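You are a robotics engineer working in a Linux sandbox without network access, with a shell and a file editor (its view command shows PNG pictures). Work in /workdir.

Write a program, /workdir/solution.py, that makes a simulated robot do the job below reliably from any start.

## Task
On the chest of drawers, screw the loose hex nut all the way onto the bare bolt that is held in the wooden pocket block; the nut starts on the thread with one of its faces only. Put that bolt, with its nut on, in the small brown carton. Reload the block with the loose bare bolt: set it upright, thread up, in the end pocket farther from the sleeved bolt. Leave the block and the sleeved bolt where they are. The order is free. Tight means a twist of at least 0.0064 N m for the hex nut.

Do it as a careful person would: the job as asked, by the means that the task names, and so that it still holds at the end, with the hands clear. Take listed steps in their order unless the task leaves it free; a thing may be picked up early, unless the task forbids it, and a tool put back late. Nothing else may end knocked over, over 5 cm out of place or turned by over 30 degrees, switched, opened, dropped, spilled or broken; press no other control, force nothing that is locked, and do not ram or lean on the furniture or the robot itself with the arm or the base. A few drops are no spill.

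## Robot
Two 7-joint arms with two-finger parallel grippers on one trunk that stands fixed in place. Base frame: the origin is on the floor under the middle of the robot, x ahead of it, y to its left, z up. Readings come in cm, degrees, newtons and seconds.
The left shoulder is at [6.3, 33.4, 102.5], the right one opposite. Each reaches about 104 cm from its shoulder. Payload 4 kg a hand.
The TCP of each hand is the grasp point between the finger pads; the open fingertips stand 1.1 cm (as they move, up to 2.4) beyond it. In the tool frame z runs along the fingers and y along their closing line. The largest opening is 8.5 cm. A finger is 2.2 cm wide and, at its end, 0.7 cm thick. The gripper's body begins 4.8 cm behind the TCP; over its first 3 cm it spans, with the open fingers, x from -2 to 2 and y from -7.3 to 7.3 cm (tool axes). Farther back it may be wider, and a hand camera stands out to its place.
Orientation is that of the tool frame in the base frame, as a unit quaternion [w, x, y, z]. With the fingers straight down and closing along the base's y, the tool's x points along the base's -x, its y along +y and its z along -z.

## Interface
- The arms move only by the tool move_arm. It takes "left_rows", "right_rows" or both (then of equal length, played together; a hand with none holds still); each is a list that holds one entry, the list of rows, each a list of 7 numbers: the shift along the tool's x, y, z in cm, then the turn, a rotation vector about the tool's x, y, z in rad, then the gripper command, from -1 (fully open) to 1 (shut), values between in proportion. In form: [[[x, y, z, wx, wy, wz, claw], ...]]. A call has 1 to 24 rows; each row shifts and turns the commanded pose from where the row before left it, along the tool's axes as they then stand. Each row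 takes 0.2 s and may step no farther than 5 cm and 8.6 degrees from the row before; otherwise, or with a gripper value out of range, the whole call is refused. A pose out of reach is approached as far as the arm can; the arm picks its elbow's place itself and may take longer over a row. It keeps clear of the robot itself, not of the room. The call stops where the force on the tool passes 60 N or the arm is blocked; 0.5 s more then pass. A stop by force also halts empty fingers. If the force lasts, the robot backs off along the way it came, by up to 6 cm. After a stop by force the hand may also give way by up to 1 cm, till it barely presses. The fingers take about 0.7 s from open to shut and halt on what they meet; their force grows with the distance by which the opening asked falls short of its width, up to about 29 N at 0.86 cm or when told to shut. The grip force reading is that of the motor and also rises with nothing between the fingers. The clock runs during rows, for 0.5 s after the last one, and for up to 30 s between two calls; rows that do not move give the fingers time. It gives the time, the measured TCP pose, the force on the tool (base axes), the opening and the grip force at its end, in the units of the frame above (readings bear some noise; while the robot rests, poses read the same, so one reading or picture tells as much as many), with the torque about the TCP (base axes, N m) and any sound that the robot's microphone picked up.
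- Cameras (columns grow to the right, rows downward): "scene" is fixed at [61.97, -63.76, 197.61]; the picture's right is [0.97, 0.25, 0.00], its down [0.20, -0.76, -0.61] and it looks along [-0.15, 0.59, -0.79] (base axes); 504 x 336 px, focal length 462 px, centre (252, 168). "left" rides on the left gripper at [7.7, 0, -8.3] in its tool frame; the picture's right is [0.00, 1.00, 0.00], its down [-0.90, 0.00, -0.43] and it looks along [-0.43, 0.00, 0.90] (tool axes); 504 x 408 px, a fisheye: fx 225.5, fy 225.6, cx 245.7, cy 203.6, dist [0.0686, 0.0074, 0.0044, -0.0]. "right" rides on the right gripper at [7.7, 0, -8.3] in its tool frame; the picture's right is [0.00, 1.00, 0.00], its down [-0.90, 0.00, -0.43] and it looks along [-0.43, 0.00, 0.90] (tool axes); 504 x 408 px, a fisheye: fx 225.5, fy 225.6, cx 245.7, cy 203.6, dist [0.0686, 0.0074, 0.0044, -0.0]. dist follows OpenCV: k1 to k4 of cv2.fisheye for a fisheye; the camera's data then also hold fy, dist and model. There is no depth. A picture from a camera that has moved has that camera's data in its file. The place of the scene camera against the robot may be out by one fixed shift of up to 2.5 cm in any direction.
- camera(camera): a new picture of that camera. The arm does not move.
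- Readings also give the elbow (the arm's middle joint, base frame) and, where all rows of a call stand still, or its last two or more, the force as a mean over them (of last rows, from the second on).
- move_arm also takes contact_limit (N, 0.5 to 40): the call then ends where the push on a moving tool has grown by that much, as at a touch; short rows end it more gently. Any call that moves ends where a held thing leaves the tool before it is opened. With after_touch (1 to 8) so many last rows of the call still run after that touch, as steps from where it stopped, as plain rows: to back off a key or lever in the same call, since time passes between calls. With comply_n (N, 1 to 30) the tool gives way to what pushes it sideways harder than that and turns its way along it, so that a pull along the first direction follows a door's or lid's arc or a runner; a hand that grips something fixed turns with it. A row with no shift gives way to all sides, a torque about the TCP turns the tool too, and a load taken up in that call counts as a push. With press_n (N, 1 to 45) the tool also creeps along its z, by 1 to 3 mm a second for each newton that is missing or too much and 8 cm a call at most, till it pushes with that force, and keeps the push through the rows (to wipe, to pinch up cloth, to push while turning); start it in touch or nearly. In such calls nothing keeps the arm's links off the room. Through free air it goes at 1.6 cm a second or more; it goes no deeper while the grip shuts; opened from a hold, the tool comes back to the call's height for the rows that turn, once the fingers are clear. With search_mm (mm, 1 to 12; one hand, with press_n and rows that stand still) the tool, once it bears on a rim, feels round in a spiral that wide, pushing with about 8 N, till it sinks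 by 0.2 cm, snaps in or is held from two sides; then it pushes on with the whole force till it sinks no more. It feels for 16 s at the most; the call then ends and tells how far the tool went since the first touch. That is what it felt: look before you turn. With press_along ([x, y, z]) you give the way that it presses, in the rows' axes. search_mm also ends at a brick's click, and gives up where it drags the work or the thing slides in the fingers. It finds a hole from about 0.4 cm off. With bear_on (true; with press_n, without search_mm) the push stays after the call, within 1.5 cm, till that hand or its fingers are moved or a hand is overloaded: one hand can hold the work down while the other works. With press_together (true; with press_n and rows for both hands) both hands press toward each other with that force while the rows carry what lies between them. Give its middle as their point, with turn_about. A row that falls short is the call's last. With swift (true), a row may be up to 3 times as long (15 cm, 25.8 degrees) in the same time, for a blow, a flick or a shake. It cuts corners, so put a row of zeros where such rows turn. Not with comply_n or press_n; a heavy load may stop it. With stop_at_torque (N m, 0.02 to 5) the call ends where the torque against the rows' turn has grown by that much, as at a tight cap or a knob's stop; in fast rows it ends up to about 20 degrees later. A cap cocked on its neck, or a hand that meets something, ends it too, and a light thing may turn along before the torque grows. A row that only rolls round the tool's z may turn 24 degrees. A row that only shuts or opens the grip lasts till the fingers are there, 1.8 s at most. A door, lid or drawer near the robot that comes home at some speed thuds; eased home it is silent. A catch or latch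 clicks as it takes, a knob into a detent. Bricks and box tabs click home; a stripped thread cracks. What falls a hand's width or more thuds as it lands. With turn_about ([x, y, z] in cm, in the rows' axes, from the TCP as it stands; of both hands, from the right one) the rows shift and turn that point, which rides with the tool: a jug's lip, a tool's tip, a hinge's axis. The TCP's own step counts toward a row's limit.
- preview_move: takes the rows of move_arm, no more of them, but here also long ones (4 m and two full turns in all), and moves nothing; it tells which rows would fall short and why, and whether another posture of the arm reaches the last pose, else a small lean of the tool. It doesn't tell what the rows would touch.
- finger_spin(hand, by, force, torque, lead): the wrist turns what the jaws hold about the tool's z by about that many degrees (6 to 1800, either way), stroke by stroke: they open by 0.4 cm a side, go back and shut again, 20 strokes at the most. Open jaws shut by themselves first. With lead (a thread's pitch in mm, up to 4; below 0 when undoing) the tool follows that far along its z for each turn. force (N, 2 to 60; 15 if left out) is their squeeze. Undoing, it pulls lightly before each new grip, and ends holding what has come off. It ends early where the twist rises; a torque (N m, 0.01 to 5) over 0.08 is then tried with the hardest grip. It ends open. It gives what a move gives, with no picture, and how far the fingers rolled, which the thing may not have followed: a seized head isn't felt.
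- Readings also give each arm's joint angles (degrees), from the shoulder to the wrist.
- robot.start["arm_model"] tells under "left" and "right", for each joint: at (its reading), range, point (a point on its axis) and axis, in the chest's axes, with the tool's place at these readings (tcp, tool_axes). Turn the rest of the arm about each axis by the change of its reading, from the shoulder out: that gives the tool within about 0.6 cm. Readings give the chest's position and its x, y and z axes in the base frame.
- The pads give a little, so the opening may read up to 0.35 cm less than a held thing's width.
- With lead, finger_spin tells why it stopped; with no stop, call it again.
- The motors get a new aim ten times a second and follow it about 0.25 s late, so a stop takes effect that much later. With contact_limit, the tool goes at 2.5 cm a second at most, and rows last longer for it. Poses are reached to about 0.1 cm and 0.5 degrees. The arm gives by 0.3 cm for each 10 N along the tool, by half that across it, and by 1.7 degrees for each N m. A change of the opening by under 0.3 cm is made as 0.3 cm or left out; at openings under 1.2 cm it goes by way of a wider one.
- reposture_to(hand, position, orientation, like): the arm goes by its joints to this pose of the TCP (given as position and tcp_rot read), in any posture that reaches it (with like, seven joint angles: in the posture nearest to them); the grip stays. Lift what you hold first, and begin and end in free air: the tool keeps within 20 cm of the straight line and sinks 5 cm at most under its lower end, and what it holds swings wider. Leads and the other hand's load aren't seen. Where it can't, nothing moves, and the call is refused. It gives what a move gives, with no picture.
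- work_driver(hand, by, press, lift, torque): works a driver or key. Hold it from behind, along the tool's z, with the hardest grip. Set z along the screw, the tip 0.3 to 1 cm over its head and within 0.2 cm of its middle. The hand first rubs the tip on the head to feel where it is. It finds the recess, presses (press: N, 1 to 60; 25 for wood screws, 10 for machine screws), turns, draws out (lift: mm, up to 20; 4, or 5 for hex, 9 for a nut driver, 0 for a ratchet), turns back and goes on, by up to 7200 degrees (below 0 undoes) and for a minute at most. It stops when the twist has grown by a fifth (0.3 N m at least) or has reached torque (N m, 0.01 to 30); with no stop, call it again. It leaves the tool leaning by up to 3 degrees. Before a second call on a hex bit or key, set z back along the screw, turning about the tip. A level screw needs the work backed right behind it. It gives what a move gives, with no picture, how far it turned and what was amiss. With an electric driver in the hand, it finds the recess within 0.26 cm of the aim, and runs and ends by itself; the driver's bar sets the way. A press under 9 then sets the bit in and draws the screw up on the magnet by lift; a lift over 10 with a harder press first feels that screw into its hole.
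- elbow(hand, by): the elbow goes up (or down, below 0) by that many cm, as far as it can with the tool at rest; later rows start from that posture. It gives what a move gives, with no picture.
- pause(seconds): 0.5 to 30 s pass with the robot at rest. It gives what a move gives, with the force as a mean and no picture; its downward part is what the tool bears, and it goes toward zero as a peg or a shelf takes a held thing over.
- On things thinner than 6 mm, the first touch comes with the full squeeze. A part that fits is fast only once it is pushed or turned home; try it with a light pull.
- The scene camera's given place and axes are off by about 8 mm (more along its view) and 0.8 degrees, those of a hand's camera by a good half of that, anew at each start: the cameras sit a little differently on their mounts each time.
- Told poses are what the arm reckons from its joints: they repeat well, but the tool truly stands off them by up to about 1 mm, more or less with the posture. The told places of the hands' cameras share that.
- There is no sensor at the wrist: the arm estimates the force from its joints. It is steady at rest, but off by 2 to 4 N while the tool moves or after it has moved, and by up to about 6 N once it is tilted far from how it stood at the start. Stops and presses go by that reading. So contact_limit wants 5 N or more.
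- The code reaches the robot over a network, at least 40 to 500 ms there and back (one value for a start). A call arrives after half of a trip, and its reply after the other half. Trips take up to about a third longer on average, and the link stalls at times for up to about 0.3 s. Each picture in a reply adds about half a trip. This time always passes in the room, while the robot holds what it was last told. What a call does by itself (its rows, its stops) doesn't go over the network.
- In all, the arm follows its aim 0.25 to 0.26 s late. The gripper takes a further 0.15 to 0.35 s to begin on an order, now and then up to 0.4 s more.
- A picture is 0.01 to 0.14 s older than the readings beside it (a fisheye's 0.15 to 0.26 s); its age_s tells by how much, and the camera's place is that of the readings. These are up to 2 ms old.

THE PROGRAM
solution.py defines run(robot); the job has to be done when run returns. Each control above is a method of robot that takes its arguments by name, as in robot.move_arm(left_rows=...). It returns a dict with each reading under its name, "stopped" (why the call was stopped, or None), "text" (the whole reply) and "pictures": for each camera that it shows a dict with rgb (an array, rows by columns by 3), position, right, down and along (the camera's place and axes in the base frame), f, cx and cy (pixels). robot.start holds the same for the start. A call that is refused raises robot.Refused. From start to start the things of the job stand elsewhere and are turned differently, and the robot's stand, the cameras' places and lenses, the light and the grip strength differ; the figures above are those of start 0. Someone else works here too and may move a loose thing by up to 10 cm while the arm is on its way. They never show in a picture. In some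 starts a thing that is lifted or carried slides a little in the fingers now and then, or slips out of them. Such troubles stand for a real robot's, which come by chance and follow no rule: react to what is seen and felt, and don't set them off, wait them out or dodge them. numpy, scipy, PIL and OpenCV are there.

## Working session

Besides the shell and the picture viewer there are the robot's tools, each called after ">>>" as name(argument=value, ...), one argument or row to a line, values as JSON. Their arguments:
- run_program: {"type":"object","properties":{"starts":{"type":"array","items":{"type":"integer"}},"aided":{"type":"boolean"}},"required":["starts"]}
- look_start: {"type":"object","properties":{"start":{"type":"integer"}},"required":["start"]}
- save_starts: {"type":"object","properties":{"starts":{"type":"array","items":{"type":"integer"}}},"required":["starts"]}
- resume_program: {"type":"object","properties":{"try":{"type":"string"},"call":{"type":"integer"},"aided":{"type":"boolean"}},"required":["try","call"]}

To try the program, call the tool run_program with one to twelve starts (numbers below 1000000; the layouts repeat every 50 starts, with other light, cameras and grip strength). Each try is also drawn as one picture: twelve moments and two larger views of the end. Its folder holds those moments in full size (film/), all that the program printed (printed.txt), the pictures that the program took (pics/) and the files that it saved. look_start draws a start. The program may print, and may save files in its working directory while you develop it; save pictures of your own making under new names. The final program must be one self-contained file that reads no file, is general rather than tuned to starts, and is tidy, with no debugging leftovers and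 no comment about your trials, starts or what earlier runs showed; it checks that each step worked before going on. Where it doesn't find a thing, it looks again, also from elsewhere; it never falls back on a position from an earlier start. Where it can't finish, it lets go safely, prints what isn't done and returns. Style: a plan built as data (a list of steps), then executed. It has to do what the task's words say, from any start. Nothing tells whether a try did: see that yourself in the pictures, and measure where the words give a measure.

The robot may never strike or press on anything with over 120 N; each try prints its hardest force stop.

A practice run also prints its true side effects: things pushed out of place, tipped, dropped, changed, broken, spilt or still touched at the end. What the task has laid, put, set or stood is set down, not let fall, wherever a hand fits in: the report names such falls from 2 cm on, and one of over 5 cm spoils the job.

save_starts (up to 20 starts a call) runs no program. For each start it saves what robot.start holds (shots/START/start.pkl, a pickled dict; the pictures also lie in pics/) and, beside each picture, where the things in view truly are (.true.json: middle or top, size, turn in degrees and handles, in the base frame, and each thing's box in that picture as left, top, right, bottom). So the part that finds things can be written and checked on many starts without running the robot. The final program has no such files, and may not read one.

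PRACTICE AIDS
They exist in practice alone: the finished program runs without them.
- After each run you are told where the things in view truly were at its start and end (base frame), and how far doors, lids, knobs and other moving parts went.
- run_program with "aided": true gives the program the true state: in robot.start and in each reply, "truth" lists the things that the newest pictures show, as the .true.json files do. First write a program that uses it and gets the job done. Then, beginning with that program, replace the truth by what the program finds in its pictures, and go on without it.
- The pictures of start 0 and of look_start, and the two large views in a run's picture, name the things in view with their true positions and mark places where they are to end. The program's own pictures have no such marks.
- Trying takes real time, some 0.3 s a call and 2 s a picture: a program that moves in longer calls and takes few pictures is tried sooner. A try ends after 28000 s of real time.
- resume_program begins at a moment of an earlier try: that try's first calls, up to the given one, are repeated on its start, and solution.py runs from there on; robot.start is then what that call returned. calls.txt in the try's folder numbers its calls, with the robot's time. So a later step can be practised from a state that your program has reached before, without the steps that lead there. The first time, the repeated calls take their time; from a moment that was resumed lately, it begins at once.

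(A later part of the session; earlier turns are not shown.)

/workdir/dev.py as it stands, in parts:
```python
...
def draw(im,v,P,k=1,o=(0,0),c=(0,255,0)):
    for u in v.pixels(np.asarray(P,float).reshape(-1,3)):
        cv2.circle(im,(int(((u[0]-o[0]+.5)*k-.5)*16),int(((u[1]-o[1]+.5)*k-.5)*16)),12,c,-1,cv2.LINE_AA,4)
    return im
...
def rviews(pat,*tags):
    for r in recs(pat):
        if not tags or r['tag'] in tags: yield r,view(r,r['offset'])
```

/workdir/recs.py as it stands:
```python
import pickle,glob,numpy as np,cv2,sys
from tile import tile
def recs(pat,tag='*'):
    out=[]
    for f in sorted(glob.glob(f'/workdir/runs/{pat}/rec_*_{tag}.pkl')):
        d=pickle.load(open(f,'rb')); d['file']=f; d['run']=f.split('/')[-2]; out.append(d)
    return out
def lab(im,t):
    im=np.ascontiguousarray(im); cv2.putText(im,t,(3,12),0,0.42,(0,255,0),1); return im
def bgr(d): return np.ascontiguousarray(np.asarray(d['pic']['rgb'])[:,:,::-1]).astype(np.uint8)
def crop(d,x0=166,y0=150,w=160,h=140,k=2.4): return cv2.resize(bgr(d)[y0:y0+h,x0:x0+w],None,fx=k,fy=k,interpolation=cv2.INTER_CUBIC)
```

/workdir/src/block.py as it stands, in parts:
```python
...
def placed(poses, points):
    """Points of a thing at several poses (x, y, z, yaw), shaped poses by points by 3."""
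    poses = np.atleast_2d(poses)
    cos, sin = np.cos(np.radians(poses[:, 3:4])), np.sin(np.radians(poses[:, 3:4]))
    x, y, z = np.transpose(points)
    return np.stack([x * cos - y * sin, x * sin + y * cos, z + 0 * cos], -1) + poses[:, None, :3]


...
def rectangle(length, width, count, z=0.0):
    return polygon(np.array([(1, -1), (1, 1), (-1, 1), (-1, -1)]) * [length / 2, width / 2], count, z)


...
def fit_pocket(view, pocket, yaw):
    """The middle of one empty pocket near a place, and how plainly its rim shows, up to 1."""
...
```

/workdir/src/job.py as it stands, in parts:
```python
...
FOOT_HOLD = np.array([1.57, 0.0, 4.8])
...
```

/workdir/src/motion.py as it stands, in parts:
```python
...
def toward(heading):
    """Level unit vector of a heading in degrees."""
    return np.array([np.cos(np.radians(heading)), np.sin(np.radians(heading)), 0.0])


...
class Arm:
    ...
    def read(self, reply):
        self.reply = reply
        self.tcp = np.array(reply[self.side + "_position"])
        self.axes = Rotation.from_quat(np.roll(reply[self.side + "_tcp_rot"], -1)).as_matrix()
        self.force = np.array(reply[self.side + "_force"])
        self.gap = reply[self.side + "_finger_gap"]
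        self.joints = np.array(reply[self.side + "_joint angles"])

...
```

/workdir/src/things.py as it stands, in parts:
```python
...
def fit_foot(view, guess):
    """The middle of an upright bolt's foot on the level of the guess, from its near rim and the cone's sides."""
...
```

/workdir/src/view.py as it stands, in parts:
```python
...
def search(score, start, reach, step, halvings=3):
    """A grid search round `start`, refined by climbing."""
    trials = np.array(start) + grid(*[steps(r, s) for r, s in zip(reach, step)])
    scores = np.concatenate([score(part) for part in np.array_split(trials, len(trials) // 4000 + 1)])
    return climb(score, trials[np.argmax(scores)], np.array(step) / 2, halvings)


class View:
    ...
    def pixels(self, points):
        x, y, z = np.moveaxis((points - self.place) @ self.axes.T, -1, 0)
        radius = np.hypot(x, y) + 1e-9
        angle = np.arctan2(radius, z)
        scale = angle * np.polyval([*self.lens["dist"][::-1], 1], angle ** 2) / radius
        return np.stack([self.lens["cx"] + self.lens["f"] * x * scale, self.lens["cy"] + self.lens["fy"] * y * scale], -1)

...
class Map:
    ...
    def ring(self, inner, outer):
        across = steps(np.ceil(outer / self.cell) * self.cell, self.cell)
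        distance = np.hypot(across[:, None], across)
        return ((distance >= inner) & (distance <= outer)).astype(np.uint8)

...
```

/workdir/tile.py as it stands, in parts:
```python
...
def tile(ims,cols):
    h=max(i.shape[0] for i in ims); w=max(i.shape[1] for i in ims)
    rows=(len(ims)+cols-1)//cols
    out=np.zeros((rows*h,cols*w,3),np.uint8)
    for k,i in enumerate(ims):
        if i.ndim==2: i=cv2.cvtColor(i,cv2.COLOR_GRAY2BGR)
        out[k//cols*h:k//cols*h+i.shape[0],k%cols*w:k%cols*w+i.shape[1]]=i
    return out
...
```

```bash
cd /workdir && cat src/nut.py src/things.py; sed -n 1,400p runs/026_start432/log.txt | cut -c1-200 | grep -n -A22 "== pick up the loose" | head -110
```

```text
from src.block import *

NUT_FLATS, NUT_HEIGHT, NUT_HOLE, THREAD_PITCH = 1.36, 0.65, 0.68, 0.125
DARK_INSIDE, LIGHT_INSIDE, PINK_INSIDE = [4.0, 0, 0], [-4.0, 0, 0], [0, -12.5, 0]


def small_holes(view, level):
    """Places on a level that are darker than a nut-sized ring round them, best first."""
    plane = Map(view, level, 0.12)
    hole, face, ground = (plane.mean(plane.ring(*radii))[..., LIGHT] for radii in ((0, 0.2), (0.45, 0.7), (1.0, 1.3)))
    scores = np.minimum(1 - hole / (face + 0.05), face / (ground + 0.05) - 0.45)
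    return plane.peaks(scores * plane.clear(1.5), 0.2, 1.5, 20)


def looks_like_nut(view, top):
    """Whether the ring round a hole is greenish and light all the way, with no more metal beside it."""
    face, ground, around = (view.colour(top + ring(radius, 32)) for radius in (0.55, 1.05, 1.5))
    return (np.percentile(face[:, LIGHT], 10) > 0.6 * np.median(ground[:, LIGHT]) and face[:, PINK].mean() < -0.005
            and np.percentile(saturation(around), 3) > -0.095)


def fit_disc(view, centre, radius, reach, contrast):
    """Centres a level circle on a colour step, weighted by `contrast`. Gives its middle and the step, up to 1."""
    rim = ring(radius)

    def score(places):
        poses = np.c_[places, np.tile([centre[2], 0], (len(places), 1))]
        return np.tanh(outline_step(view, poses, rim, rim / radius, 1.5) @ contrast).mean(-1)

    place, step = search(score, centre[:2], [reach, reach], [0.1, 0.1])
    return np.r_[place, centre[2]], step


def unlikeness(colours, ground):
    return np.linalg.norm((colours - ground) * [0.5, 15, 3], axis=-1)


def nut_corner(view, top):
    """The heading of one of the nut's corners, from the sixfold ripple in the colours round it."""
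    rim = ring(0.76, 72)
    ripple = unlikeness(view.colour(top + rim), np.median(view.colour(top + ring(1.05, 72)), axis=0))
    return np.degrees(np.angle(np.fft.ifft(ripple)[6])) / 6


def find_nuts(view, level):
    """Poses of the top of a nut that lies on a level, a corner along their x, best first."""
    fits = [fit_disc(view, place, NUT_HOLE / 2, 0.4, DARK_INSIDE) for place in small_holes(view, level + NUT_HEIGHT)]
    return [np.r_[top, nut_corner(view, top)] for top, plain in sorted(fits, key=lambda fit: -fit[1])
            if plain > 0.74 and looks_like_nut(view, top)]
from src.nut import *

CARTON_SIZE = np.array([13.0, 9.5, 5.0])


@dataclass(frozen=True)
class BoltEnd:
    """Places along a bolt from its middle, how much pinker than wood they are, and their least contrast sideways."""
    stations: tuple
    tint: float
    contrast: float


BARE_END, NUTTED_END = BoltEnd((-2.3, -2.6, -2.9), 0.06, -0.2), BoltEnd((-2.8, -3.0, -3.2), -0.03, 0.35)


def fit_carton(view, centre):
    """The pose of the carton's rim near a place, and how plainly its rim and floor edges show, up to 1."""
    rim, outward = rectangle(*CARTON_SIZE[:2] - 0.15, 7)
    points, outward = np.r_[rim, rim - CARTON_SIZE[2] * UP], np.r_[outward, outward]
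    weights = np.repeat([2 / 3, 1 / 3], len(rim)) / len(rim)

    def score(rows, width):
        outside, inside = outline_colours(view, np.insert(rows, 2, centre[2], axis=1), points, outward, width)
        edge = np.abs(np.log((outside[..., LIGHT] + 0.1) / (inside[..., LIGHT] + 0.1))) / 0.15
        browner = (saturation(inside) - saturation(outside)).clip(0) / 0.05
        return np.tanh((edge + browner) / width) @ weights

    rough, _ = search(lambda rows: score(rows, 1.6), np.r_[centre[:2], 0], [3.5, 3.5, 90], [0.35, 0.35, 4], 1)
    best, plain = climb(lambda rows: score(rows, 1.0), rough, [0.1, 0.1, 1], 1)
    return np.insert(best, 2, centre[2]), plain


def find_cartons(view, table):
    """Poses of the carton's rim round dark brown patches, best first."""
    plane = Map(view, table + CARTON_SIZE[2], 0.4, 40.0)
    patch = plane.mean(plane.ring(0, 4.0))
    likeness = np.minimum(saturation(patch) / 0.06, (0.9 - patch[..., LIGHT]) / 0.15) * plane.clear(2.0)
    fits = [fit_carton(view, place) for place in plane.peaks(likeness, 0.3, 6.0, 3)]
    return [pose for pose, plain in sorted(fits, key=lambda fit: -fit[1]) if plain > 0.66]


def metal_in_carton(view, carton):
    """The area of the carton's floor that is covered by something less brown than card."""
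    floor = placed(carton, grid(steps(4.5, 0.1), steps(3.5, 0.1), [0.7 - CARTON_SIZE[2]]))[0]
    brown = saturation(view.colour(floor))[view.sees(floor)]
    return (brown < np.median(brown) - 0.08).sum() * 0.1 ** 2


def lying_bolt_cues(view, poses, end):
    """Rates poses of a lying bolt, its cone along their x: a green ridge on wood, the threaded end, their borders."""
    stations = np.r_[np.linspace(0.3, 2.9, 8), 3.7, -0.4, end.stations]
    points = grid(stations, [-1.0, -0.18, 0.18, 1.0], [0])
    colours = view.colour(placed(poses, points)).reshape(len(poses), len(stations), 4, 3)
    ridge, sides = colours[:, :, 1:3].mean(2), colours[:, :, [0, 3], PINK]
    green = np.tanh((sides.min(-1) - ridge[..., PINK]) / 0.04) * (np.abs(sides).min(-1) < 0.06)
    return np.array([green[:, :8].mean(-1),
                     np.tanh((ridge[:, 10:, PINK] - sides[:, :8].mean((1, 2))[:, None]) / end.tint).mean(-1),
                     np.tanh((ridge[:, 10:, PINK, None] - sides[:, 10:]) / end.tint).mean(1).min(-1),
                     green[:, 7] - green[:, 8],
                     np.tanh((ridge[:, 9, WARM] - ridge[:, 0, WARM]) / 0.3)])


def find_lying_bolts(view, level, end):
    """Poses of the bolts with such an end that lie on a level, best first."""
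    plane = Map(view, level + 0.5, 0.2)
    green = (plane.mean(plane.ring(1.2, 1.6)) - plane.mean(plane.ring(0, 0.5)))[..., PINK]
    woody = np.abs(plane.mean(plane.ring(0, 1.6))[..., PINK]) < 0.03
    fits = []
    for place in plane.peaks(green * woody * plane.clear(0.8), 0.012, 2.5, 12):
        def poses(rows):
            turned = np.radians(rows[:, 2])
            shift = (rows[:, 0] + 1j * rows[:, 1]) * np.exp(1j * turned)
            return np.c_[place + np.c_[shift.real, shift.imag, 0 * turned], rows[:, 2]]

        best, plain = search(lambda rows: [1, 0.4, 0.3, 0.15, 0.15] @ lying_bolt_cues(view, poses(rows), end),
                             [-1.6, 0, 0], [1.5, 0.2, 180], [0.3, 0.2, 5])
        if (lying_bolt_cues(view, poses(best[None]), end)[:3, 0] > [0.5, 0.45, end.contrast]).all():
            fits.append((poses(best[None])[0], plain))
    return [pose for pose, _ in sorted(fits, key=lambda fit: -fit[1])]


def fit_foot(view, guess):
    """The middle of an upright bolt's foot on the level of the guess, from its near rim and the cone's sides."""
    heading = heading_of(view.place - guess)
    rim = np.array([toward(angle) for angle in steps(60, 15)])
    flanks = np.array([(0, side * (FOOT_RADIUS - z / 9), z) for side in (-1, 1) for z in np.linspace(0.15, 1.6, 6)])
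    points, outward = np.r_[FOOT_RADIUS * rim - 0.07 * UP, flanks], np.r_[rim - UP, np.sign(flanks) * [0, 1, 0]]

    def poses(rows):
        return np.c_[guess + rows @ [toward(heading), toward(heading + 90)], np.full(len(rows), heading)]

    def score(rows):
        edge = np.tanh(np.linalg.norm(outline_step(view, poses(rows), points, outward, 1.2) * [6, 10, 5], axis=-1))
        return edge[:, :len(rim)].mean(-1) + edge[:, len(rim):].mean(-1)

    return poses(search(score, [0, 0], [1.0, 0.2], [0.1, 0.05])[0][None])[0, :3]
58:== pick up the loose bolt t=171.9 real=220 calls=72
59-  INJECT looselay -21 -9 -70
60-  look 16 seek tcp=[ 66.49 -16.05 103.29] gap=2.57
61-    lying ()
62-  look 17 seek-look_at tcp=[ 55.21  -6.37 109.06] gap=2.57
63-    lying ([ 62.62 -23.59  95.54  46.25] [ 62.62 -23.59  95.54  45.94])
64-  look 18 seek-look_at tcp=[ 53.25 -23.74 108.96] gap=2.57
65-    lying ([ 62.66 -23.33  95.54  46.88] [ 60.89 -24.09  95.54  22.81])
66-    choose (P[ 62.45 -23.55  95.04] h47 t20 r0 hold[-1.1   0.    2.38])
67-    feel True at=[ 62.41 -23.58  95.02] goal=[ 62.45 -23.55  94.14] F=[ 0.9  0.9 -0.1] gap=2.57
68-    feel True at=[ 67.73 -26.49  95.12] goal=[ 67.72 -26.51  94.74] F=[-0.1 -0.1  0.3] gap=0.77
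69-  INJECTED
70-   * L -> [67.7, -26.6, 95.5] -112.0 92
71-  look 19 pick_loose_bolt-pick tcp=[ 32.96 -32.01 118.02] gap=2.64
72-    lying ()
73-  look 20 pick_loose_bolt-pick tcp=[ 55.33  -6.51 109.  ] gap=2.64
74-    lying ([ 68.05 -26.36  95.54 -20.62])
75-  look 21 pick_loose_bolt-pick tcp=[ 54.55 -22.49 109.11] gap=2.64
76-    lying ([ 67.93 -26.38  95.54 -21.88])
77-    choose (P[ 67.65 -26.27  95.04] h-22 t50 r0 hold[-1.1   0.    2.38])
78-  look 22 pick_loose_bolt-pick tcp=[ 64.87 -25.19 100.62] gap=2.64
79-    lying ([ 67.81 -26.53  95.54 -21.25])
80-    feel True at=[ 67.52 -26.39  95.  ] goal=[ 67.53 -26.42  94.14] F=[-1.7  0.4 -0.4] gap=2.64
--
109:== pick up the loose bolt t=371.1 real=508 calls=155
110-   * L -> [67.7, -26.5, 95.5] -110.0 92
111-  look 24 pick_loose_bolt-pick tcp=[ 32.95 -32.   118.03] gap=2.57
112-    lying ()
113-  look 25 pick_loose_bolt-pick tcp=[ 55.21  -6.42 109.03] gap=2.57
114-    lying ([ 67.6  -26.06  95.54 -16.25])
115-  look 26 pick_loose_bolt-pick tcp=[ 54.62 -22.57 109.12] gap=2.57
116-    lying ([ 67.81 -26.24  95.54 -21.88])
117-    choose (P[ 67.53 -26.12  95.04] h-22 t50 r0 hold[-1.1   0.    2.38])
118-  look 27 pick_loose_bolt-pick tcp=[ 64.66 -25.03 100.64] gap=2.57
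119-    lying ([ 67.96 -26.54  95.54 -17.81])
120-    feel True at=[ 67.56 -26.41  95.01] goal=[ 67.68 -26.44  94.14] F=[-1.8 -0.7  0.1] gap=2.57
121-== stand the loose bolt in the end pocket t=396.5 real=535 calls=166
122-    choose (P[ 69.25 -15.53  99.44] h45 t42 r180 hold[1.57 0.   4.8 ])
123-    feel True at=[ 69.3  -15.51  97.07] goal=[ 69.25 -15.53  96.24] F=[0.9 0.  0. ] gap=0.77
124-   * L -> [69.2, -15.6, 100.7] 92.0 0
125-  look 28 stand_bolt-aim_foot tcp=[ 67.83 -16.95 101.68] gap=0.77
126-    fit_foot [ 70.19 -14.86  97.44]
127-    fit_pocket ([ 68.05 -14.92  97.44] 0.50)
128-    aim_foot P[ 68.12 -14.4   97.44] h45 t29 r180 hold[0.2  0.15 5.54]
129-    feel True at=[ 68.1  -14.47  97.21] goal=[ 68.12 -14.4   95.93] F=[ 0.5 -0.1 -0.5] gap=0.77
130-    poke False
131-    feel False at=[ 68.47 -14.44  97.33] goal=[ 68.42 -14.4   97.29] F=[ 1.7 -0.9 -0.7] gap=0.77
--
149:== pick up the loose bolt t=519.5 real=715 calls=219
150-   * L -> [67.7, -26.4, 95.5] -106.0 92
151-  look 29 pick_loose_bolt-pick tcp=[ 32.97 -32.01 118.04] gap=2.57
152-    lying ()
153-  look 30 pick_loose_bolt-pick tcp=[ 55.21  -6.41 109.03] gap=2.57
154-    lying ([ 67.66 -26.01  95.54 -13.12])
155-  look 31 pick_loose_bolt-pick tcp=[ 54.59 -22.54 109.1 ] gap=2.57
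156-    lying ([ 67.95 -26.18  95.54 -15.62])
157-    choose (P[ 67.66 -26.1   95.04] h-16 t50 r0 hold[-1.1   0.    2.38])
158-  look 32 pick_loose_bolt-pick tcp=[ 64.71 -25.3  100.6 ] gap=2.57
159-    lying ([ 67.86 -26.42  95.54 -13.12])
160-    feel True at=[ 67.65 -26.34  95.  ] goal=[ 67.57 -26.35  94.14] F=[-1.5  0.4 -1.7] gap=2.57
161-== stand the loose bolt in the end pocket t=543.8 real=745 calls=229
162-    choose (P[ 69.25 -15.53  99.44] h45 t42 r180 hold[1.57 0.   4.8 ])
163-    feel True at=[ 69.31 -15.45  97.23] goal=[ 69.25 -15.53  96.24] F=[ 1.7  0.7 -0.5] gap=0.77
164-   * L -> [69.2, -15.5, 100.7] 91.0 0
165-  look 33 stand_bolt-aim_foot tcp=[ 67.85 -16.93 101.83] gap=0.77
166-    fit_foot [ 70.07 -14.91  97.44]
167-    fit_pocket ([ 68.07 -14.91  97.44] 0.52)
168-    aim_foot P[ 68.12 -14.4   97.44] h45 t31 r180 hold[0.47 0.17 5.53]
169-    feel True at=[ 68.12 -14.43  97.24] goal=[ 68.12 -14.4   95.93] F=[ 0.4  0.6 -0.5] gap=0.77
170-    poke False
171-    feel False at=[ 68.38 -14.43  97.32] goal=[ 68.42 -14.4   97.29] F=[ 1.  -0.2 -1.1] gap=0.77
--
189:== pick up the loose bolt t=668.4 real=938 calls=283
190-   * L -> [67.7, -26.4, 95.5] -102.0 92
191-  look 34 pick_loose_bolt-pick tcp=[ 32.96 -31.95 118.03] gap=2.57
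192-    lying ()
193-  look 35 pick_loose_bolt-pick tcp=[ 55.32  -6.48 109.  ] gap=2.57
194-    lying ([ 67.68 -26.    95.54  -9.38])
195-  look 36 pick_loose_bolt-pick tcp=[ 54.54 -22.59 109.08] gap=2.57
196-    lying ([ 68.   -26.15  95.54 -12.5 ])
197-    choose (P[ 67.71 -26.08  95.04] h-12 t50 r0 hold[-1.1   0.    2.38])
198-  look 37 pick_loose_bolt-pick tcp=[ 64.72 -25.39 100.62] gap=2.57
199-    lying ([ 67.82 -26.35  95.54  -9.69])
200-    feel True at=[ 67.49 -26.24  95.  ] goal=[ 67.52 -26.3   94.14] F=[-1.4 -0.1 -0.2] gap=2.57
201-== stand the loose bolt in the end pocket t=692.3 real=967 calls=293
202-    choose (P[ 69.25 -15.53  99.44] h45 t42 r180 hold[1.57 0.   4.8 ])
203-    feel True at=[ 69.32 -15.55  97.23] goal=[ 69.25 -15.53  96.24] F=[1.  0.5 0.2] gap=0.77
204-   * L -> [69.3, -15.6, 100.7] 91.0 0
205-  look 38 stand_bolt-aim_foot tcp=[ 67.85 -17.05 101.82] gap=0.77
206-    fit_foot [ 70.13 -14.93  97.44]
207-    fit_pocket ([ 68.1  -14.88  97.44] 0.52)
208-    aim_foot P[ 68.12 -14.4   97.44] h45 t30 r180 hold[0.43 0.19 5.57]
209-    feel True at=[ 68.11 -14.43  97.25] goal=[ 68.12 -14.4   95.95] F=[ 0.7 -0.2  0.2] gap=0.77
210-    poke False
211-    feel False at=[ 68.37 -14.41  97.27] goal=[ 68.42 -14.4   97.29] F=[ 1.6  0.4 -0.3] gap=0.77
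--
229:== pick up the loose bolt t=826.2 real=1177 calls=354
230-   * L -> [67.6, -26.3, 95.5] -98.0 92
231-  look 39 pick_loose_bolt-pick tcp=[ 32.97 -32.02 117.97] gap=2.57
232-    lying ()
233-  look 40 pick_loose_bolt-pick tcp=[ 55.14  -6.32 109.08] gap=2.57
234-    lying ([ 67.55 -25.84  95.54  -6.88])
235-  look 41 pick_loose_bolt-pick tcp=[ 54.71 -22.55 109.14] gap=2.57
236-    lying ([ 67.86 -26.08  95.54  -9.69])
237-    choose (P[ 67.56 -26.03  95.04] h-10 t50 r0 hold[-1.1   0.    2.38])
238-  look 42 pick_loose_bolt-pick tcp=[ 64.47 -25.48 100.62] gap=2.57
239-    lying ([ 67.74 -26.23  95.54  -7.5 ])
240-    feel True at=[ 67.47 -26.15  95.02] goal=[ 67.45 -26.2   94.14] F=[-1.3 -0.5  0.5] gap=2.57
241-== stand the loose bolt in the end pocket t=850.2 real=1207 calls=364
242-    choose (P[ 69.25 -15.53  99.44] h45 t42 r180 hold[1.57 0.   4.8 ])
```

```bash
cd /workdir && cat > t28.py <<'E'
from dev import *
from src.job import *
import re
np.set_printoptions(precision=2,suppress=True,linewidth=200)
ims=[]
for r,v in list(rviews('02[4-9]*','stand_bolt-aim_foot','stand_bolt-foot_in_hand')):
    L=open(r['file'].rsplit('/',1)[0]+'/log.txt').read()
    ep=np.array(re.search(r'fit_pocket \(\[([^\]]*)\]',L).group(1).split(),float); B=r['block']
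    foot=np.r_[(r['tcp']+r['axes']@FOOT_HOLD)[:2],ep[2]]
    pk,pl=fit_pocket(v,ep,B[3]); ex=foot+pk-ep; f=fit_foot(v,ex); D=np.array([toward(135),toward(45)])
    t=r['known']['L']
    print(r['file'][14:35],'pocket shift',D@(pk-ep),round(pl,2),'slip',D@(f-ex),'truth c',r['axes'].T@(np.array(t['centre'])-r['tcp']),t.get('tilt'),t.get('yaw'), 'true c-foot',D@(np.array(t['centre'])-foot))
    c=v.pixels(ex[None])[0].astype(int); o=(c[0]-40,c[1]-30); im=cv2.resize(bgr(r)[o[1]:o[1]+70,o[0]:o[0]+80],None,fx=4,fy=4,interpolation=cv2.INTER_CUBIC)
    draw(im,v,f+ring(.6),4,o); draw(im,v,placed(np.r_[pk,B[3]],rectangle(1.3,1.3,4)[0]),4,o,(0,0,255)); ims.append(lab(im,r['run']))
cv2.imwrite('v/a.png',tile(ims,5))
E
python t28.py
```

```text
024_start313/rec_019_ pocket shift [-0.23 -0.66] 0.5 slip [ 0.11 -0.03] truth c [-0.66 -0.05  2.47] 2 90.0 true c-foot [-0.06  0.09]
025_start382/rec_023_ pocket shift [-0.04 -0.33] 0.48 slip [0.01 1.  ] truth c [-0.87  0.07  2.5 ] 9 90.0 true c-foot [0.05 0.26]
025_start382/rec_028_ pocket shift [-0.07 -0.48] 0.49 slip [ 0.06 -0.05] truth c [-0.86  0.04  2.55] 5 90.0 true c-foot [0.05 0.28]
026_start379/rec_024_ pocket shift [0.04 0.01] 0.58 slip [ 0.02 -0.03] truth c [-0.62  0.04  2.26] 1 115.0 true c-foot [ 0.03 -0.08]
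026_start381/rec_024_ pocket shift [ 0.12 -0.26] 0.5 slip [0.04 0.09] truth c [-0.64 -0.05  2.24] 0 95.0 true c-foot [-0.05 -0.09]
026_start382/rec_023_ pocket shift [-0.06 -0.47] 0.51 slip [ 0.03 -0.12] truth c [-0.74  0.08  2.23] 1 89.0 true c-foot [0.06 0.  ]
026_start432/rec_023_ pocket shift [-0.31 -0.41] 0.5 slip [0.02 0.08] truth c [-0.75 -0.01  2.27] 0 90.0 true c-foot [0.   0.02]
026_start432/rec_028_ pocket shift [-0.33 -0.41] 0.5 slip [0.01 0.03] truth c [-0.77 -0.01  2.02] 0 92.0 true c-foot [ 0.   -0.13]
026_start432/rec_033_ pocket shift [-0.33 -0.38] 0.52 slip [-0.02 -0.02] truth c [-0.69  0.05  2.16] 0 91.0 true c-foot [ 0.04 -0.12]
026_start432/rec_038_ pocket shift [-0.33 -0.35] 0.52 slip [0.04 0.01] truth c [-0.75 -0.01  2.21] 0 91.0 true c-foot [-0.02 -0.05]
026_start432/rec_043_ pocket shift [-0.34 -0.36] 0.54 slip [-0.01  0.07] truth c [-0.65  0.03  2.28] 0 96.0 true c-foot [ 0.04 -0.06]
026_start435/rec_025_ pocket shift [-0.27 -0.39] 0.44 slip [ 0.11 -0.15] truth c [-0.58 -0.02  2.54] 1 90.0 true c-foot [-0.02  0.07]
```

View /workdir/v/a.png

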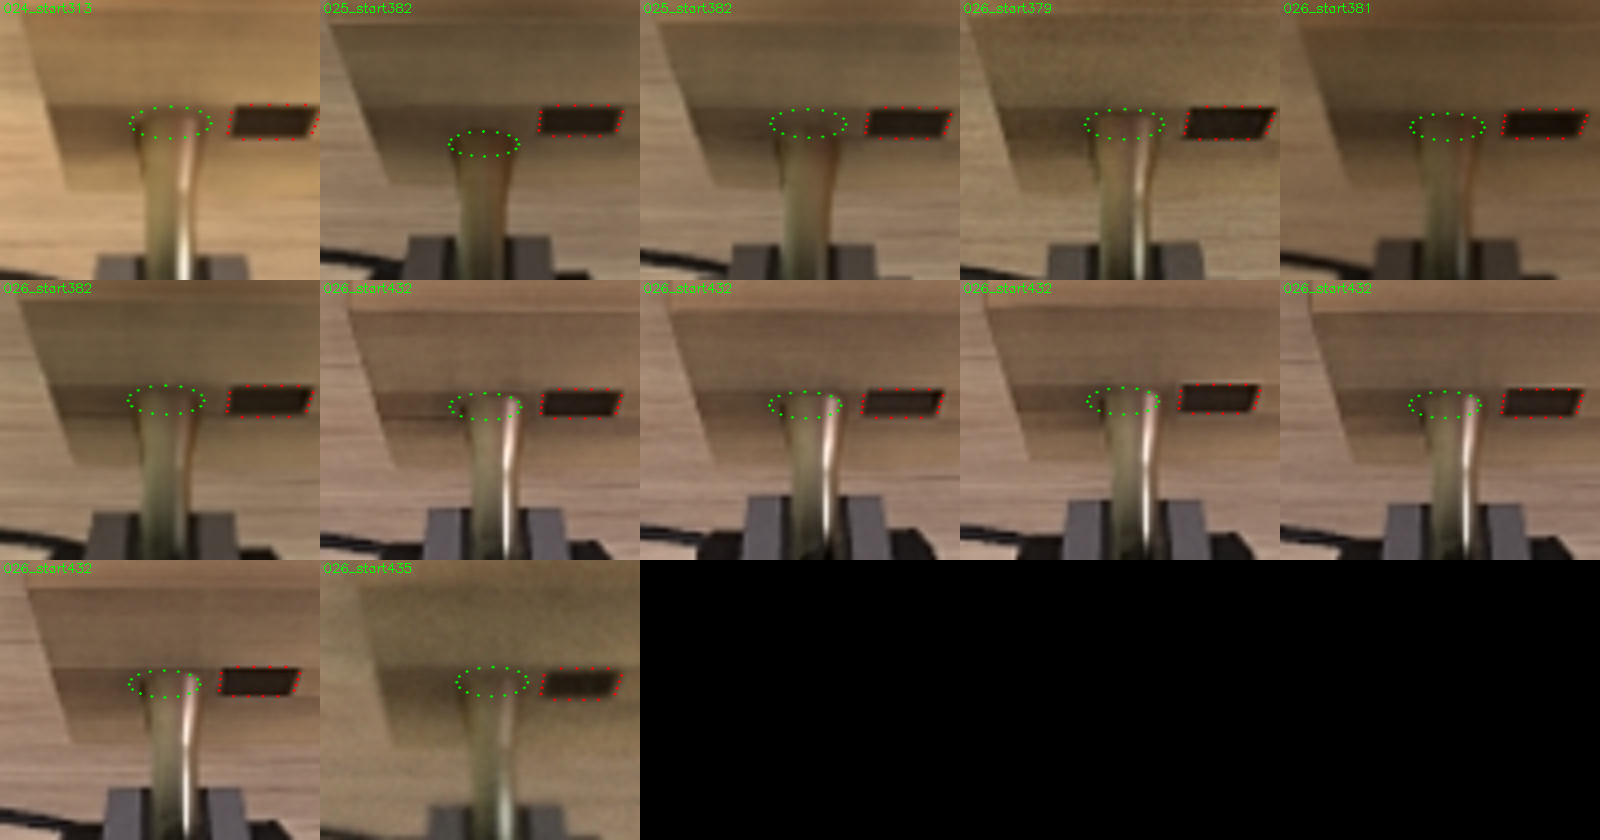

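```bash
cd /workdir && grep -n -A16 "def foot_in_hand" keep/solution_v1.py; grep -n -A18 "def fit_foot" keep/solution_v1.py; grep -n -A22 "def stand_bolt" keep/solution_v1.py
```

```text
1072:    def foot_in_hand(self):
1073-        """Where the foot of the bolt is in the tool frame while it stands on the block beside the pocket."""
1074-        hand, forward = self.right, toward(self.across)
1075-        view, foot = hand.look(), np.r_[hand.at(FOOT_HOLD)[:2], self.end_pocket[2]]
1076-        slip = fit_foot(view, foot) - foot - (fit_pocket(view, self.end_pocket, self.block[3])[0] - self.end_pocket)
1077-        if abs(slip @ forward) < 0.3:
1078-            slip -= 0.7 * (slip @ forward) * forward  # the camera judges depth poorly from here
1079-        return hand.axes.T @ (foot + slip - hand.tcp)
1080-
1081-    def stand_bolt(self):
1082-        hand, forward = self.right, toward(self.across)
1083-        beside = Pose(self.end_pocket - 1.6 * toward(self.block[3]), self.across, 92 - LYING_TILT, hold=FOOT_HOLD)
1084-        rolls = [hand.pose.roll] if abs(hand.pose.roll) > 170 else [180, -180]
1085-        above, = self.choose(hand, [[beside.but(roll=roll).shifted(1.2 * UP)] for roll in rolls], 0.8)
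1086-        self.travel(hand, above, within=0.1)
1087-        hand.expect(2 * SHANK_RADIUS, "loose bolt")
1088-        if not hand.feel(above.shifted(-2.2 * UP)):
642:def fit_foot(view, guess):
643-    """The middle of an upright bolt's foot on the level of the guess, from its near rim and the cone's sides."""
644-    heading = heading_of(view.place - guess)
645-    rim = np.array([toward(angle) for angle in steps(60, 15)])
646-    flanks = np.array([(0, side * (FOOT_RADIUS - z / 9), z) for side in (-1, 1) for z in np.linspace(0.15, 1.6, 6)])
647-    points, outward = np.r_[FOOT_RADIUS * rim - 0.07 * UP, flanks], np.r_[rim - UP, np.sign(flanks) * [0, 1, 0]]
648-
649-    def poses(rows):
650-        return np.c_[guess + rows @ [toward(heading), toward(heading + 90)], np.full(len(rows), heading)]
651-
652-    def score(rows):
653-        edge = np.tanh(np.linalg.norm(outline_step(view, poses(rows), points, outward, 1.2) * [6, 10, 5], axis=-1))
654-        return edge[:, :len(rim)].mean(-1) + edge[:, len(rim):].mean(-1)
655-
656-    return poses(search(score, [0, 0], [1.0, 0.2], [0.1, 0.05])[0][None])[0, :3]
657-
658-
659-AJAR = 2.6
660-SAFE_HEIGHT = 14.0
1081:    def stand_bolt(self):
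1082-        hand, forward = self.right, toward(self.across)
1083-        beside = Pose(self.end_pocket - 1.6 * toward(self.block[3]), self.across, 92 - LYING_TILT, hold=FOOT_HOLD)
1084-        rolls = [hand.pose.roll] if abs(hand.pose.roll) > 170 else [180, -180]
1085-        above, = self.choose(hand, [[beside.but(roll=roll).shifted(1.2 * UP)] for roll in rolls], 0.8)
1086-        self.travel(hand, above, within=0.1)
1087-        hand.expect(2 * SHANK_RADIUS, "loose bolt")
1088-        if not hand.feel(above.shifted(-2.2 * UP)):
1089-            raise Trouble("the bolt's foot did not touch the block")
1090-        over = above.but(point=self.end_pocket, hold=self.foot_in_hand())
1091-        hand.go(hand.pose.shifted(0.4 * UP))
1092-        hand.go(over.shifted(0.4 * UP), within=0.04)
1093-        tries = [(over.shifted(nudge * forward), toward(self.across + turn))
1094-                 for nudge, turn in ((0, -45), (0, 45), (0.3, -45), (-0.3, 45))]
1095-        if not (self.poke(over) or any(self.lean_in(*entry) for entry in tries)):
1096-            raise Trouble("the bolt's foot does not go into the pocket")
1097-        hand.let_go()
1098-        hand.go(hand.pose.shifted(-4 * hand.axes[:, 2]))
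1099-        self.standing.add(0)
1100-        top = self.end_pocket + BOLT_RISE * UP
1101-        tip, plain = fit_disc(self.look_from(hand, top), top - 0.4 * UP, SHANK_RADIUS, 1.0, PINK_INSIDE)
1102-        if plain < 0.55 or apart(tip, top) > 0.6:
1103-            raise Trouble("the bolt does not stand in the pocket")
```

```bash
cd /workdir && cat > t29.py <<'E'
from dev import *
from src.job import *
import re,glob
np.set_printoptions(precision=2,suppress=True,linewidth=200)
print(sorted(set(f.split('/')[-1][8:] for f in glob.glob('runs/0[12]*/rec_*'))))
ims=[]
for r,v in list(rviews('02[2-9]*','stand_bolt-aim_foot','stand_bolt-foot_in_hand')):
    L=open(r['file'].rsplit('/',1)[0]+'/log.txt').read()
    ep=np.array(re.search(r'fit_pocket \(\[([^\]]*)\]',L).group(1).split(),float); B=r['block']
    foot=np.r_[(r['tcp']+r['axes']@FOOT_HOLD)[:2],ep[2]]
    pk,pl=fit_pocket(v,ep,B[3]); ex=foot+pk-ep; f=fit_foot(v,ex); f0=fit_foot(v,foot); D=np.array([toward(135),toward(45)])
    print(r['file'][14:35],'pocket shift',D@(pk-ep),round(pl,2),'slip',D@(f-ex),'old',D@(f0-ex),re.findall(r'(?:poke|lean_in) (\w)',L)[:5])
    c=v.pixels(ex[None])[0].astype(int); o=(c[0]-35,c[1]-25); im=cv2.resize(bgr(r)[o[1]:o[1]+50,o[0]:o[0]+70],None,fx=4,fy=4,interpolation=cv2.INTER_CUBIC)
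    draw(im,v,f+ring(.6),4,o); draw(im,v,placed(np.r_[pk,B[3]],rectangle(1.3,1.3,4)[0]),4,o,(0,0,255)); ims.append(lab(im,r['run']))
cv2.imwrite('v/a.png',tile(ims,5))
E
python t29.py
```

```text
['bolt_back.pkl', 'bolt_level.pkl', 'bolt_near.pkl', 'carton_after.pkl', 'carton_check.pkl', 'carton_high.pkl', 'carton_in.pkl', 'carton_mid.pkl', 'check_bolt-look_at.pkl', 'find_block.pkl', 'find_carton-calibrate.pkl', 'find_carton-seek.pkl', 'first.pkl', 'lay_bolt-bolt_in_carton.pkl', 'lay_bolt-look_from.pkl', 'lay_bolt-lower_into_carton.pkl', 'lay_bolt.pkl', 'lean.pkl', 'lean_in.pkl', 'lean_over.pkl', 'lean_pushed.pkl', 'lean_up.pkl', 'loose_gripped.pkl', 'loose_high.pkl', 'loose_lifted.pkl', 'loose_low.pkl', 'measure_block-calibrate.pkl', 'measure_block-look_at.pkl', 'measure_block-look_from.pkl', 'measure_pocket.pkl', 'nut_gripped.pkl', 'nut_high.pkl', 'nut_hover.pkl', 'nut_lifted.pkl', 'nut_low.pkl', 'on_bolt.pkl', 'open0.pkl', 'open10.pkl', 'open11.pkl', 'open12.pkl', 'open4.pkl', 'open5.pkl', 'open7.pkl', 'open9.pkl', 'over_bolt.pkl', 'overview.pkl', 'pick_loose_bolt-pick.pkl', 'pick_loose_bolt-seek.pkl', 'pick_loose_bolt.pkl', 'pick_nut-pick.pkl', 'pick_nut-seek.pkl', 'pick_nut.pkl', 'pocket_back.pkl', 'pocket_high.pkl', 'pocket_over.pkl', 'pocket_poke.pkl', 'pocket_released.pkl', 'pocket_search.pkl', 'pocket_side.pkl', 'rolled.pkl', 'screwed.pkl', 'screwed_up.pkl', 'seek-look_at.pkl', 'seek.pkl', 'shank_at.pkl', 'shank_high.pkl', 'shank_lifted.pkl', 'shank_near.pkl', 'stand_bolt-aim_foot.pkl', 'stand_bolt-foot_in_hand.pkl', 'stand_bolt-look_from.pkl', 'stand_bolt.pkl', 'start_nut-aim_nut.pkl', 'start_nut-nut_has_caught.pkl', 'start_nut.pkl', 'survey.pkl', 'survey2.pkl', 'survey3.pkl', 'take_bolt-bolt_in_carton.pkl', 'take_bolt-pick.pkl']
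022_start200/rec_018_ pocket shift [-0.13 -0.21] 0.54 slip [ 0.06 -0.07] old [ 0.05 -0.06] ['T']
022_start201/rec_018_ pocket shift [0.13 0.25] 0.51 slip [ 0.   -0.11] old [ 0.01 -0.12] ['T']
022_start202/rec_018_ pocket shift [0.04 0.1 ] 0.59 slip [-0.08 -0.16] old [-0.08 -0.16] ['F', 'T', 'T']
022_start203/rec_018_ pocket shift [-0.1 -0.5] 0.5 slip [-0.05  0.12] old [-0.04  0.15] ['F', 'T', 'T']
022_start205/rec_018_ pocket shift [-0.05  0.17] 0.47 slip [-0.06 -0.04] old [-0.05 -0.04] ['F', 'T', 'T']
022_start206/rec_018_ pocket shift [-0.22  0.03] 0.52 slip [ 0.06 -0.  ] old [0.06 0.01] ['T']
022_start207/rec_018_ pocket shift [-0.11  0.05] 0.49 slip [-0.16 -0.07] old [-0.17 -0.07] ['F', 'T', 'T']
022_start208/rec_018_ pocket shift [-0.1  -0.51] 0.61 slip [-0.05  0.03] old [-0.04  0.01] ['F', 'T', 'T']
022_start209/rec_018_ pocket shift [-0.08  0.27] 0.51 slip [-0.08  0.08] old [-0.07  0.09] ['F', 'T', 'T']
022_start210/rec_018_ pocket shift [-0.14 -0.52] 0.56 slip [0.07 0.06] old [0.07 0.09] ['F', 'T', 'T']
022_start211/rec_019_ pocket shift [0.17 0.  ] 0.5 slip [-0.01 -0.04] old [-0.01 -0.04] ['T']
022_start212/rec_019_ pocket shift [ 0.01 -0.4 ] 0.48 slip [ 0.1  -0.06] old [ 0.1  -0.07] ['F', 'F', 'T', 'T']
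024_start313/rec_019_ pocket shift [-0.23 -0.66] 0.5 slip [ 0.11 -0.03] old [ 0.11 -0.03] ['F', 'T', 'T']
025_start382/rec_023_ pocket shift [-0.04 -0.33] 0.48 slip [0.01 1.  ] old [0.01 1.04] ['F', 'F', 'F', 'F', 'F']
025_start382/rec_028_ pocket shift [-0.07 -0.48] 0.49 slip [ 0.06 -0.05] old [ 0.06 -0.05] ['F', 'F', 'F', 'F', 'F']
026_start379/rec_024_ pocket shift [0.04 0.01] 0.58 slip [ 0.02 -0.03] old [ 0.02 -0.04] ['T']
026_start381/rec_024_ pocket shift [ 0.12 -0.26] 0.5 slip [0.04 0.09] old [0.05 0.06] ['T']
026_start382/rec_023_ pocket shift [-0.06 -0.47] 0.51 slip [ 0.03 -0.12] old [ 0.03 -0.11] ['T']
026_start432/rec_023_ pocket shift [-0.31 -0.41] 0.5 slip [0.02 0.08] old [0.18 1.41] ['F', 'F', 'F', 'F', 'F']
026_start432/rec_028_ pocket shift [-0.33 -0.41] 0.5 slip [0.01 0.03] old [0.16 1.5 ] ['F', 'F', 'F', 'F', 'F']
026_start432/rec_033_ pocket shift [-0.33 -0.38] 0.52 slip [-0.02 -0.02] old [0.17 1.29] ['F', 'F', 'F', 'F', 'F']
026_start432/rec_038_ pocket shift [-0.33 -0.35] 0.52 slip [0.04 0.01] old [0.2  1.35] ['F', 'F', 'F', 'F', 'F']
026_start432/rec_043_ pocket shift [-0.34 -0.36] 0.54 slip [-0.01  0.07] old [0.16 1.47] ['F', 'F', 'F', 'F', 'F']
026_start435/rec_025_ pocket shift [-0.27 -0.39] 0.44 slip [ 0.11 -0.15] old [ 0.12 -0.16] ['F', 'T', 'T']
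```

```bash
cd /workdir && python - <<'E'
s=open('src/job.py').read()
old='''        slip = fit_foot(view, foot) - foot - (fit_pocket(view, self.end_pocket, self.block[3])[0] - self.end_pocket)
'''
new='''        expected = foot + fit_pocket(view, self.end_pocket, self.block[3])[0] - self.end_pocket
        slip = fit_foot(view, expected) - expected
'''
assert old in s
open('src/job.py','w').write(s.replace(old,new))
s=open('src/things.py').read()
old='[0, 0], [1.0, 0.2], [0.1, 0.05]'
assert old in s
open('src/things.py','w').write(s.replace(old,'[0, 0], [1.0, 0.3], [0.1, 0.05]'))
E
python t29.py | tail -24; python build.py tail.py && python -c "import ast;ast.parse(open('solution.py').read())" && wc solution.py; cat build.py; cat summ2.py
```

```text
022_start200/rec_018_ pocket shift [-0.13 -0.21] 0.54 slip [ 0.06 -0.07] old [ 0.05 -0.06] ['T']
022_start201/rec_018_ pocket shift [0.13 0.25] 0.51 slip [ 0.   -0.11] old [ 0.01 -0.12] ['T']
022_start202/rec_018_ pocket shift [0.04 0.1 ] 0.59 slip [-0.08 -0.16] old [-0.08 -0.16] ['F', 'T', 'T']
022_start203/rec_018_ pocket shift [-0.1 -0.5] 0.5 slip [-0.05  0.12] old [-0.04  0.15] ['F', 'T', 'T']
022_start205/rec_018_ pocket shift [-0.05  0.17] 0.47 slip [-0.3  -0.21] old [-0.05 -0.04] ['F', 'T', 'T']
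022_start206/rec_018_ pocket shift [-0.22  0.03] 0.52 slip [ 0.06 -0.  ] old [0.06 0.01] ['T']
022_start207/rec_018_ pocket shift [-0.11  0.05] 0.49 slip [-0.16 -0.07] old [-0.17 -0.07] ['F', 'T', 'T']
022_start208/rec_018_ pocket shift [-0.1  -0.51] 0.61 slip [-0.05  0.03] old [-0.04  0.01] ['F', 'T', 'T']
022_start209/rec_018_ pocket shift [-0.08  0.27] 0.51 slip [-0.08  0.08] old [-0.07  0.09] ['F', 'T', 'T']
022_start210/rec_018_ pocket shift [-0.14 -0.52] 0.56 slip [0.07 0.06] old [0.07 0.09] ['F', 'T', 'T']
022_start211/rec_019_ pocket shift [0.17 0.  ] 0.5 slip [-0.01 -0.04] old [-0.01 -0.04] ['T']
022_start212/rec_019_ pocket shift [ 0.01 -0.4 ] 0.48 slip [ 0.1  -0.06] old [ 0.1  -0.07] ['F', 'F', 'T', 'T']
024_start313/rec_019_ pocket shift [-0.23 -0.66] 0.5 slip [ 0.11 -0.03] old [ 0.11 -0.03] ['F', 'T', 'T']
025_start382/rec_023_ pocket shift [-0.04 -0.33] 0.48 slip [0.01 1.  ] old [0.01 1.04] ['F', 'F', 'F', 'F', 'F']
025_start382/rec_028_ pocket shift [-0.07 -0.48] 0.49 slip [ 0.06 -0.05] old [ 0.06 -0.05] ['F', 'F', 'F', 'F', 'F']
026_start379/rec_024_ pocket shift [0.04 0.01] 0.58 slip [ 0.02 -0.03] old [ 0.02 -0.04] ['T']
026_start381/rec_024_ pocket shift [ 0.12 -0.26] 0.5 slip [0.04 0.09] old [0.05 0.06] ['T']
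026_start382/rec_023_ pocket shift [-0.06 -0.47] 0.51 slip [ 0.03 -0.12] old [ 0.03 -0.11] ['T']
026_start432/rec_023_ pocket shift [-0.31 -0.41] 0.5 slip [0.02 0.08] old [0.18 1.41] ['F', 'F', 'F', 'F', 'F']
026_start432/rec_028_ pocket shift [-0.33 -0.41] 0.5 slip [0.01 0.03] old [0.01 0.04] ['F', 'F', 'F', 'F', 'F']
026_start432/rec_033_ pocket shift [-0.33 -0.38] 0.52 slip [-0.02 -0.02] old [0.02 1.71] ['F', 'F', 'F', 'F', 'F']
026_start432/rec_038_ pocket shift [-0.33 -0.35] 0.52 slip [0.04 0.01] old [0.2  1.35] ['F', 'F', 'F', 'F', 'F']
026_start432/rec_043_ pocket shift [-0.34 -0.36] 0.54 slip [-0.01  0.07] old [0.16 1.47] ['F', 'F', 'F', 'F', 'F']
026_start435/rec_025_ pocket shift [-0.27 -0.39] 0.44 slip [ 0.11 -0.15] old [ 0.12 -0.16] ['F', 'T', 'T']
1365 lines
 1364  7157 63325 solution.py
import sys,re
parts=[open('/workdir/src/head.py').read()]
for n in ('motion','view','block','nut','things','bench','job'):
    s=open(f'/workdir/src/{n}.py').read()
    parts.append(re.sub(r'^from src\.\w+ import \*\n+','',s))
out=parts[0].rstrip('\n')+'\n'+'\n\n'.join(p.rstrip('\n')+'\n' for p in parts[1:])
if len(sys.argv)>1: out+='\n\n'+open(f'/workdir/{sys.argv[1]}').read()
open('/workdir/solution.py','w').write(out); compile(out,'solution.py','exec'); print(len(out.split('\n')),'lines')
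import sys,glob,re,numpy as np
for f in sorted(glob.glob(f'/workdir/runs/{sys.argv[1]}/log.txt')):
    L=open(f).read().split('\n'); step=''; o=[]; 
    for l in L:
        t=l.strip(); w=t.split(' ')
        if t.startswith('=='): step=t[3:]
        elif w[0]=='fit_disc': o.append(t.split()[-1].rstrip(')'))
        elif w[0]=='fit_pocket': o.append('p'+t.split()[-1].rstrip(')'))
        elif w[0]=='nut_descent': o.append('d'+w[1])
        elif w[0]=='metal_in_carton': o.append('m'+w[1])
        elif w[0]=='aim_foot': o.append('foot'+re.sub(r'\s+',' ',t.split('hold')[1]))
        elif w[0] in('poke','lean_in','nut_has_caught'): o.append(w[0][0].upper()+w[1][0].lower())
        elif w[0] in('!','Could','Not','Traceback'): o.append('\n     '+t[:170]+'\n    ')
    print(f.split('/')[-2][4:],'looks',sum('look ' in l for l in L),' '.join(o))
```

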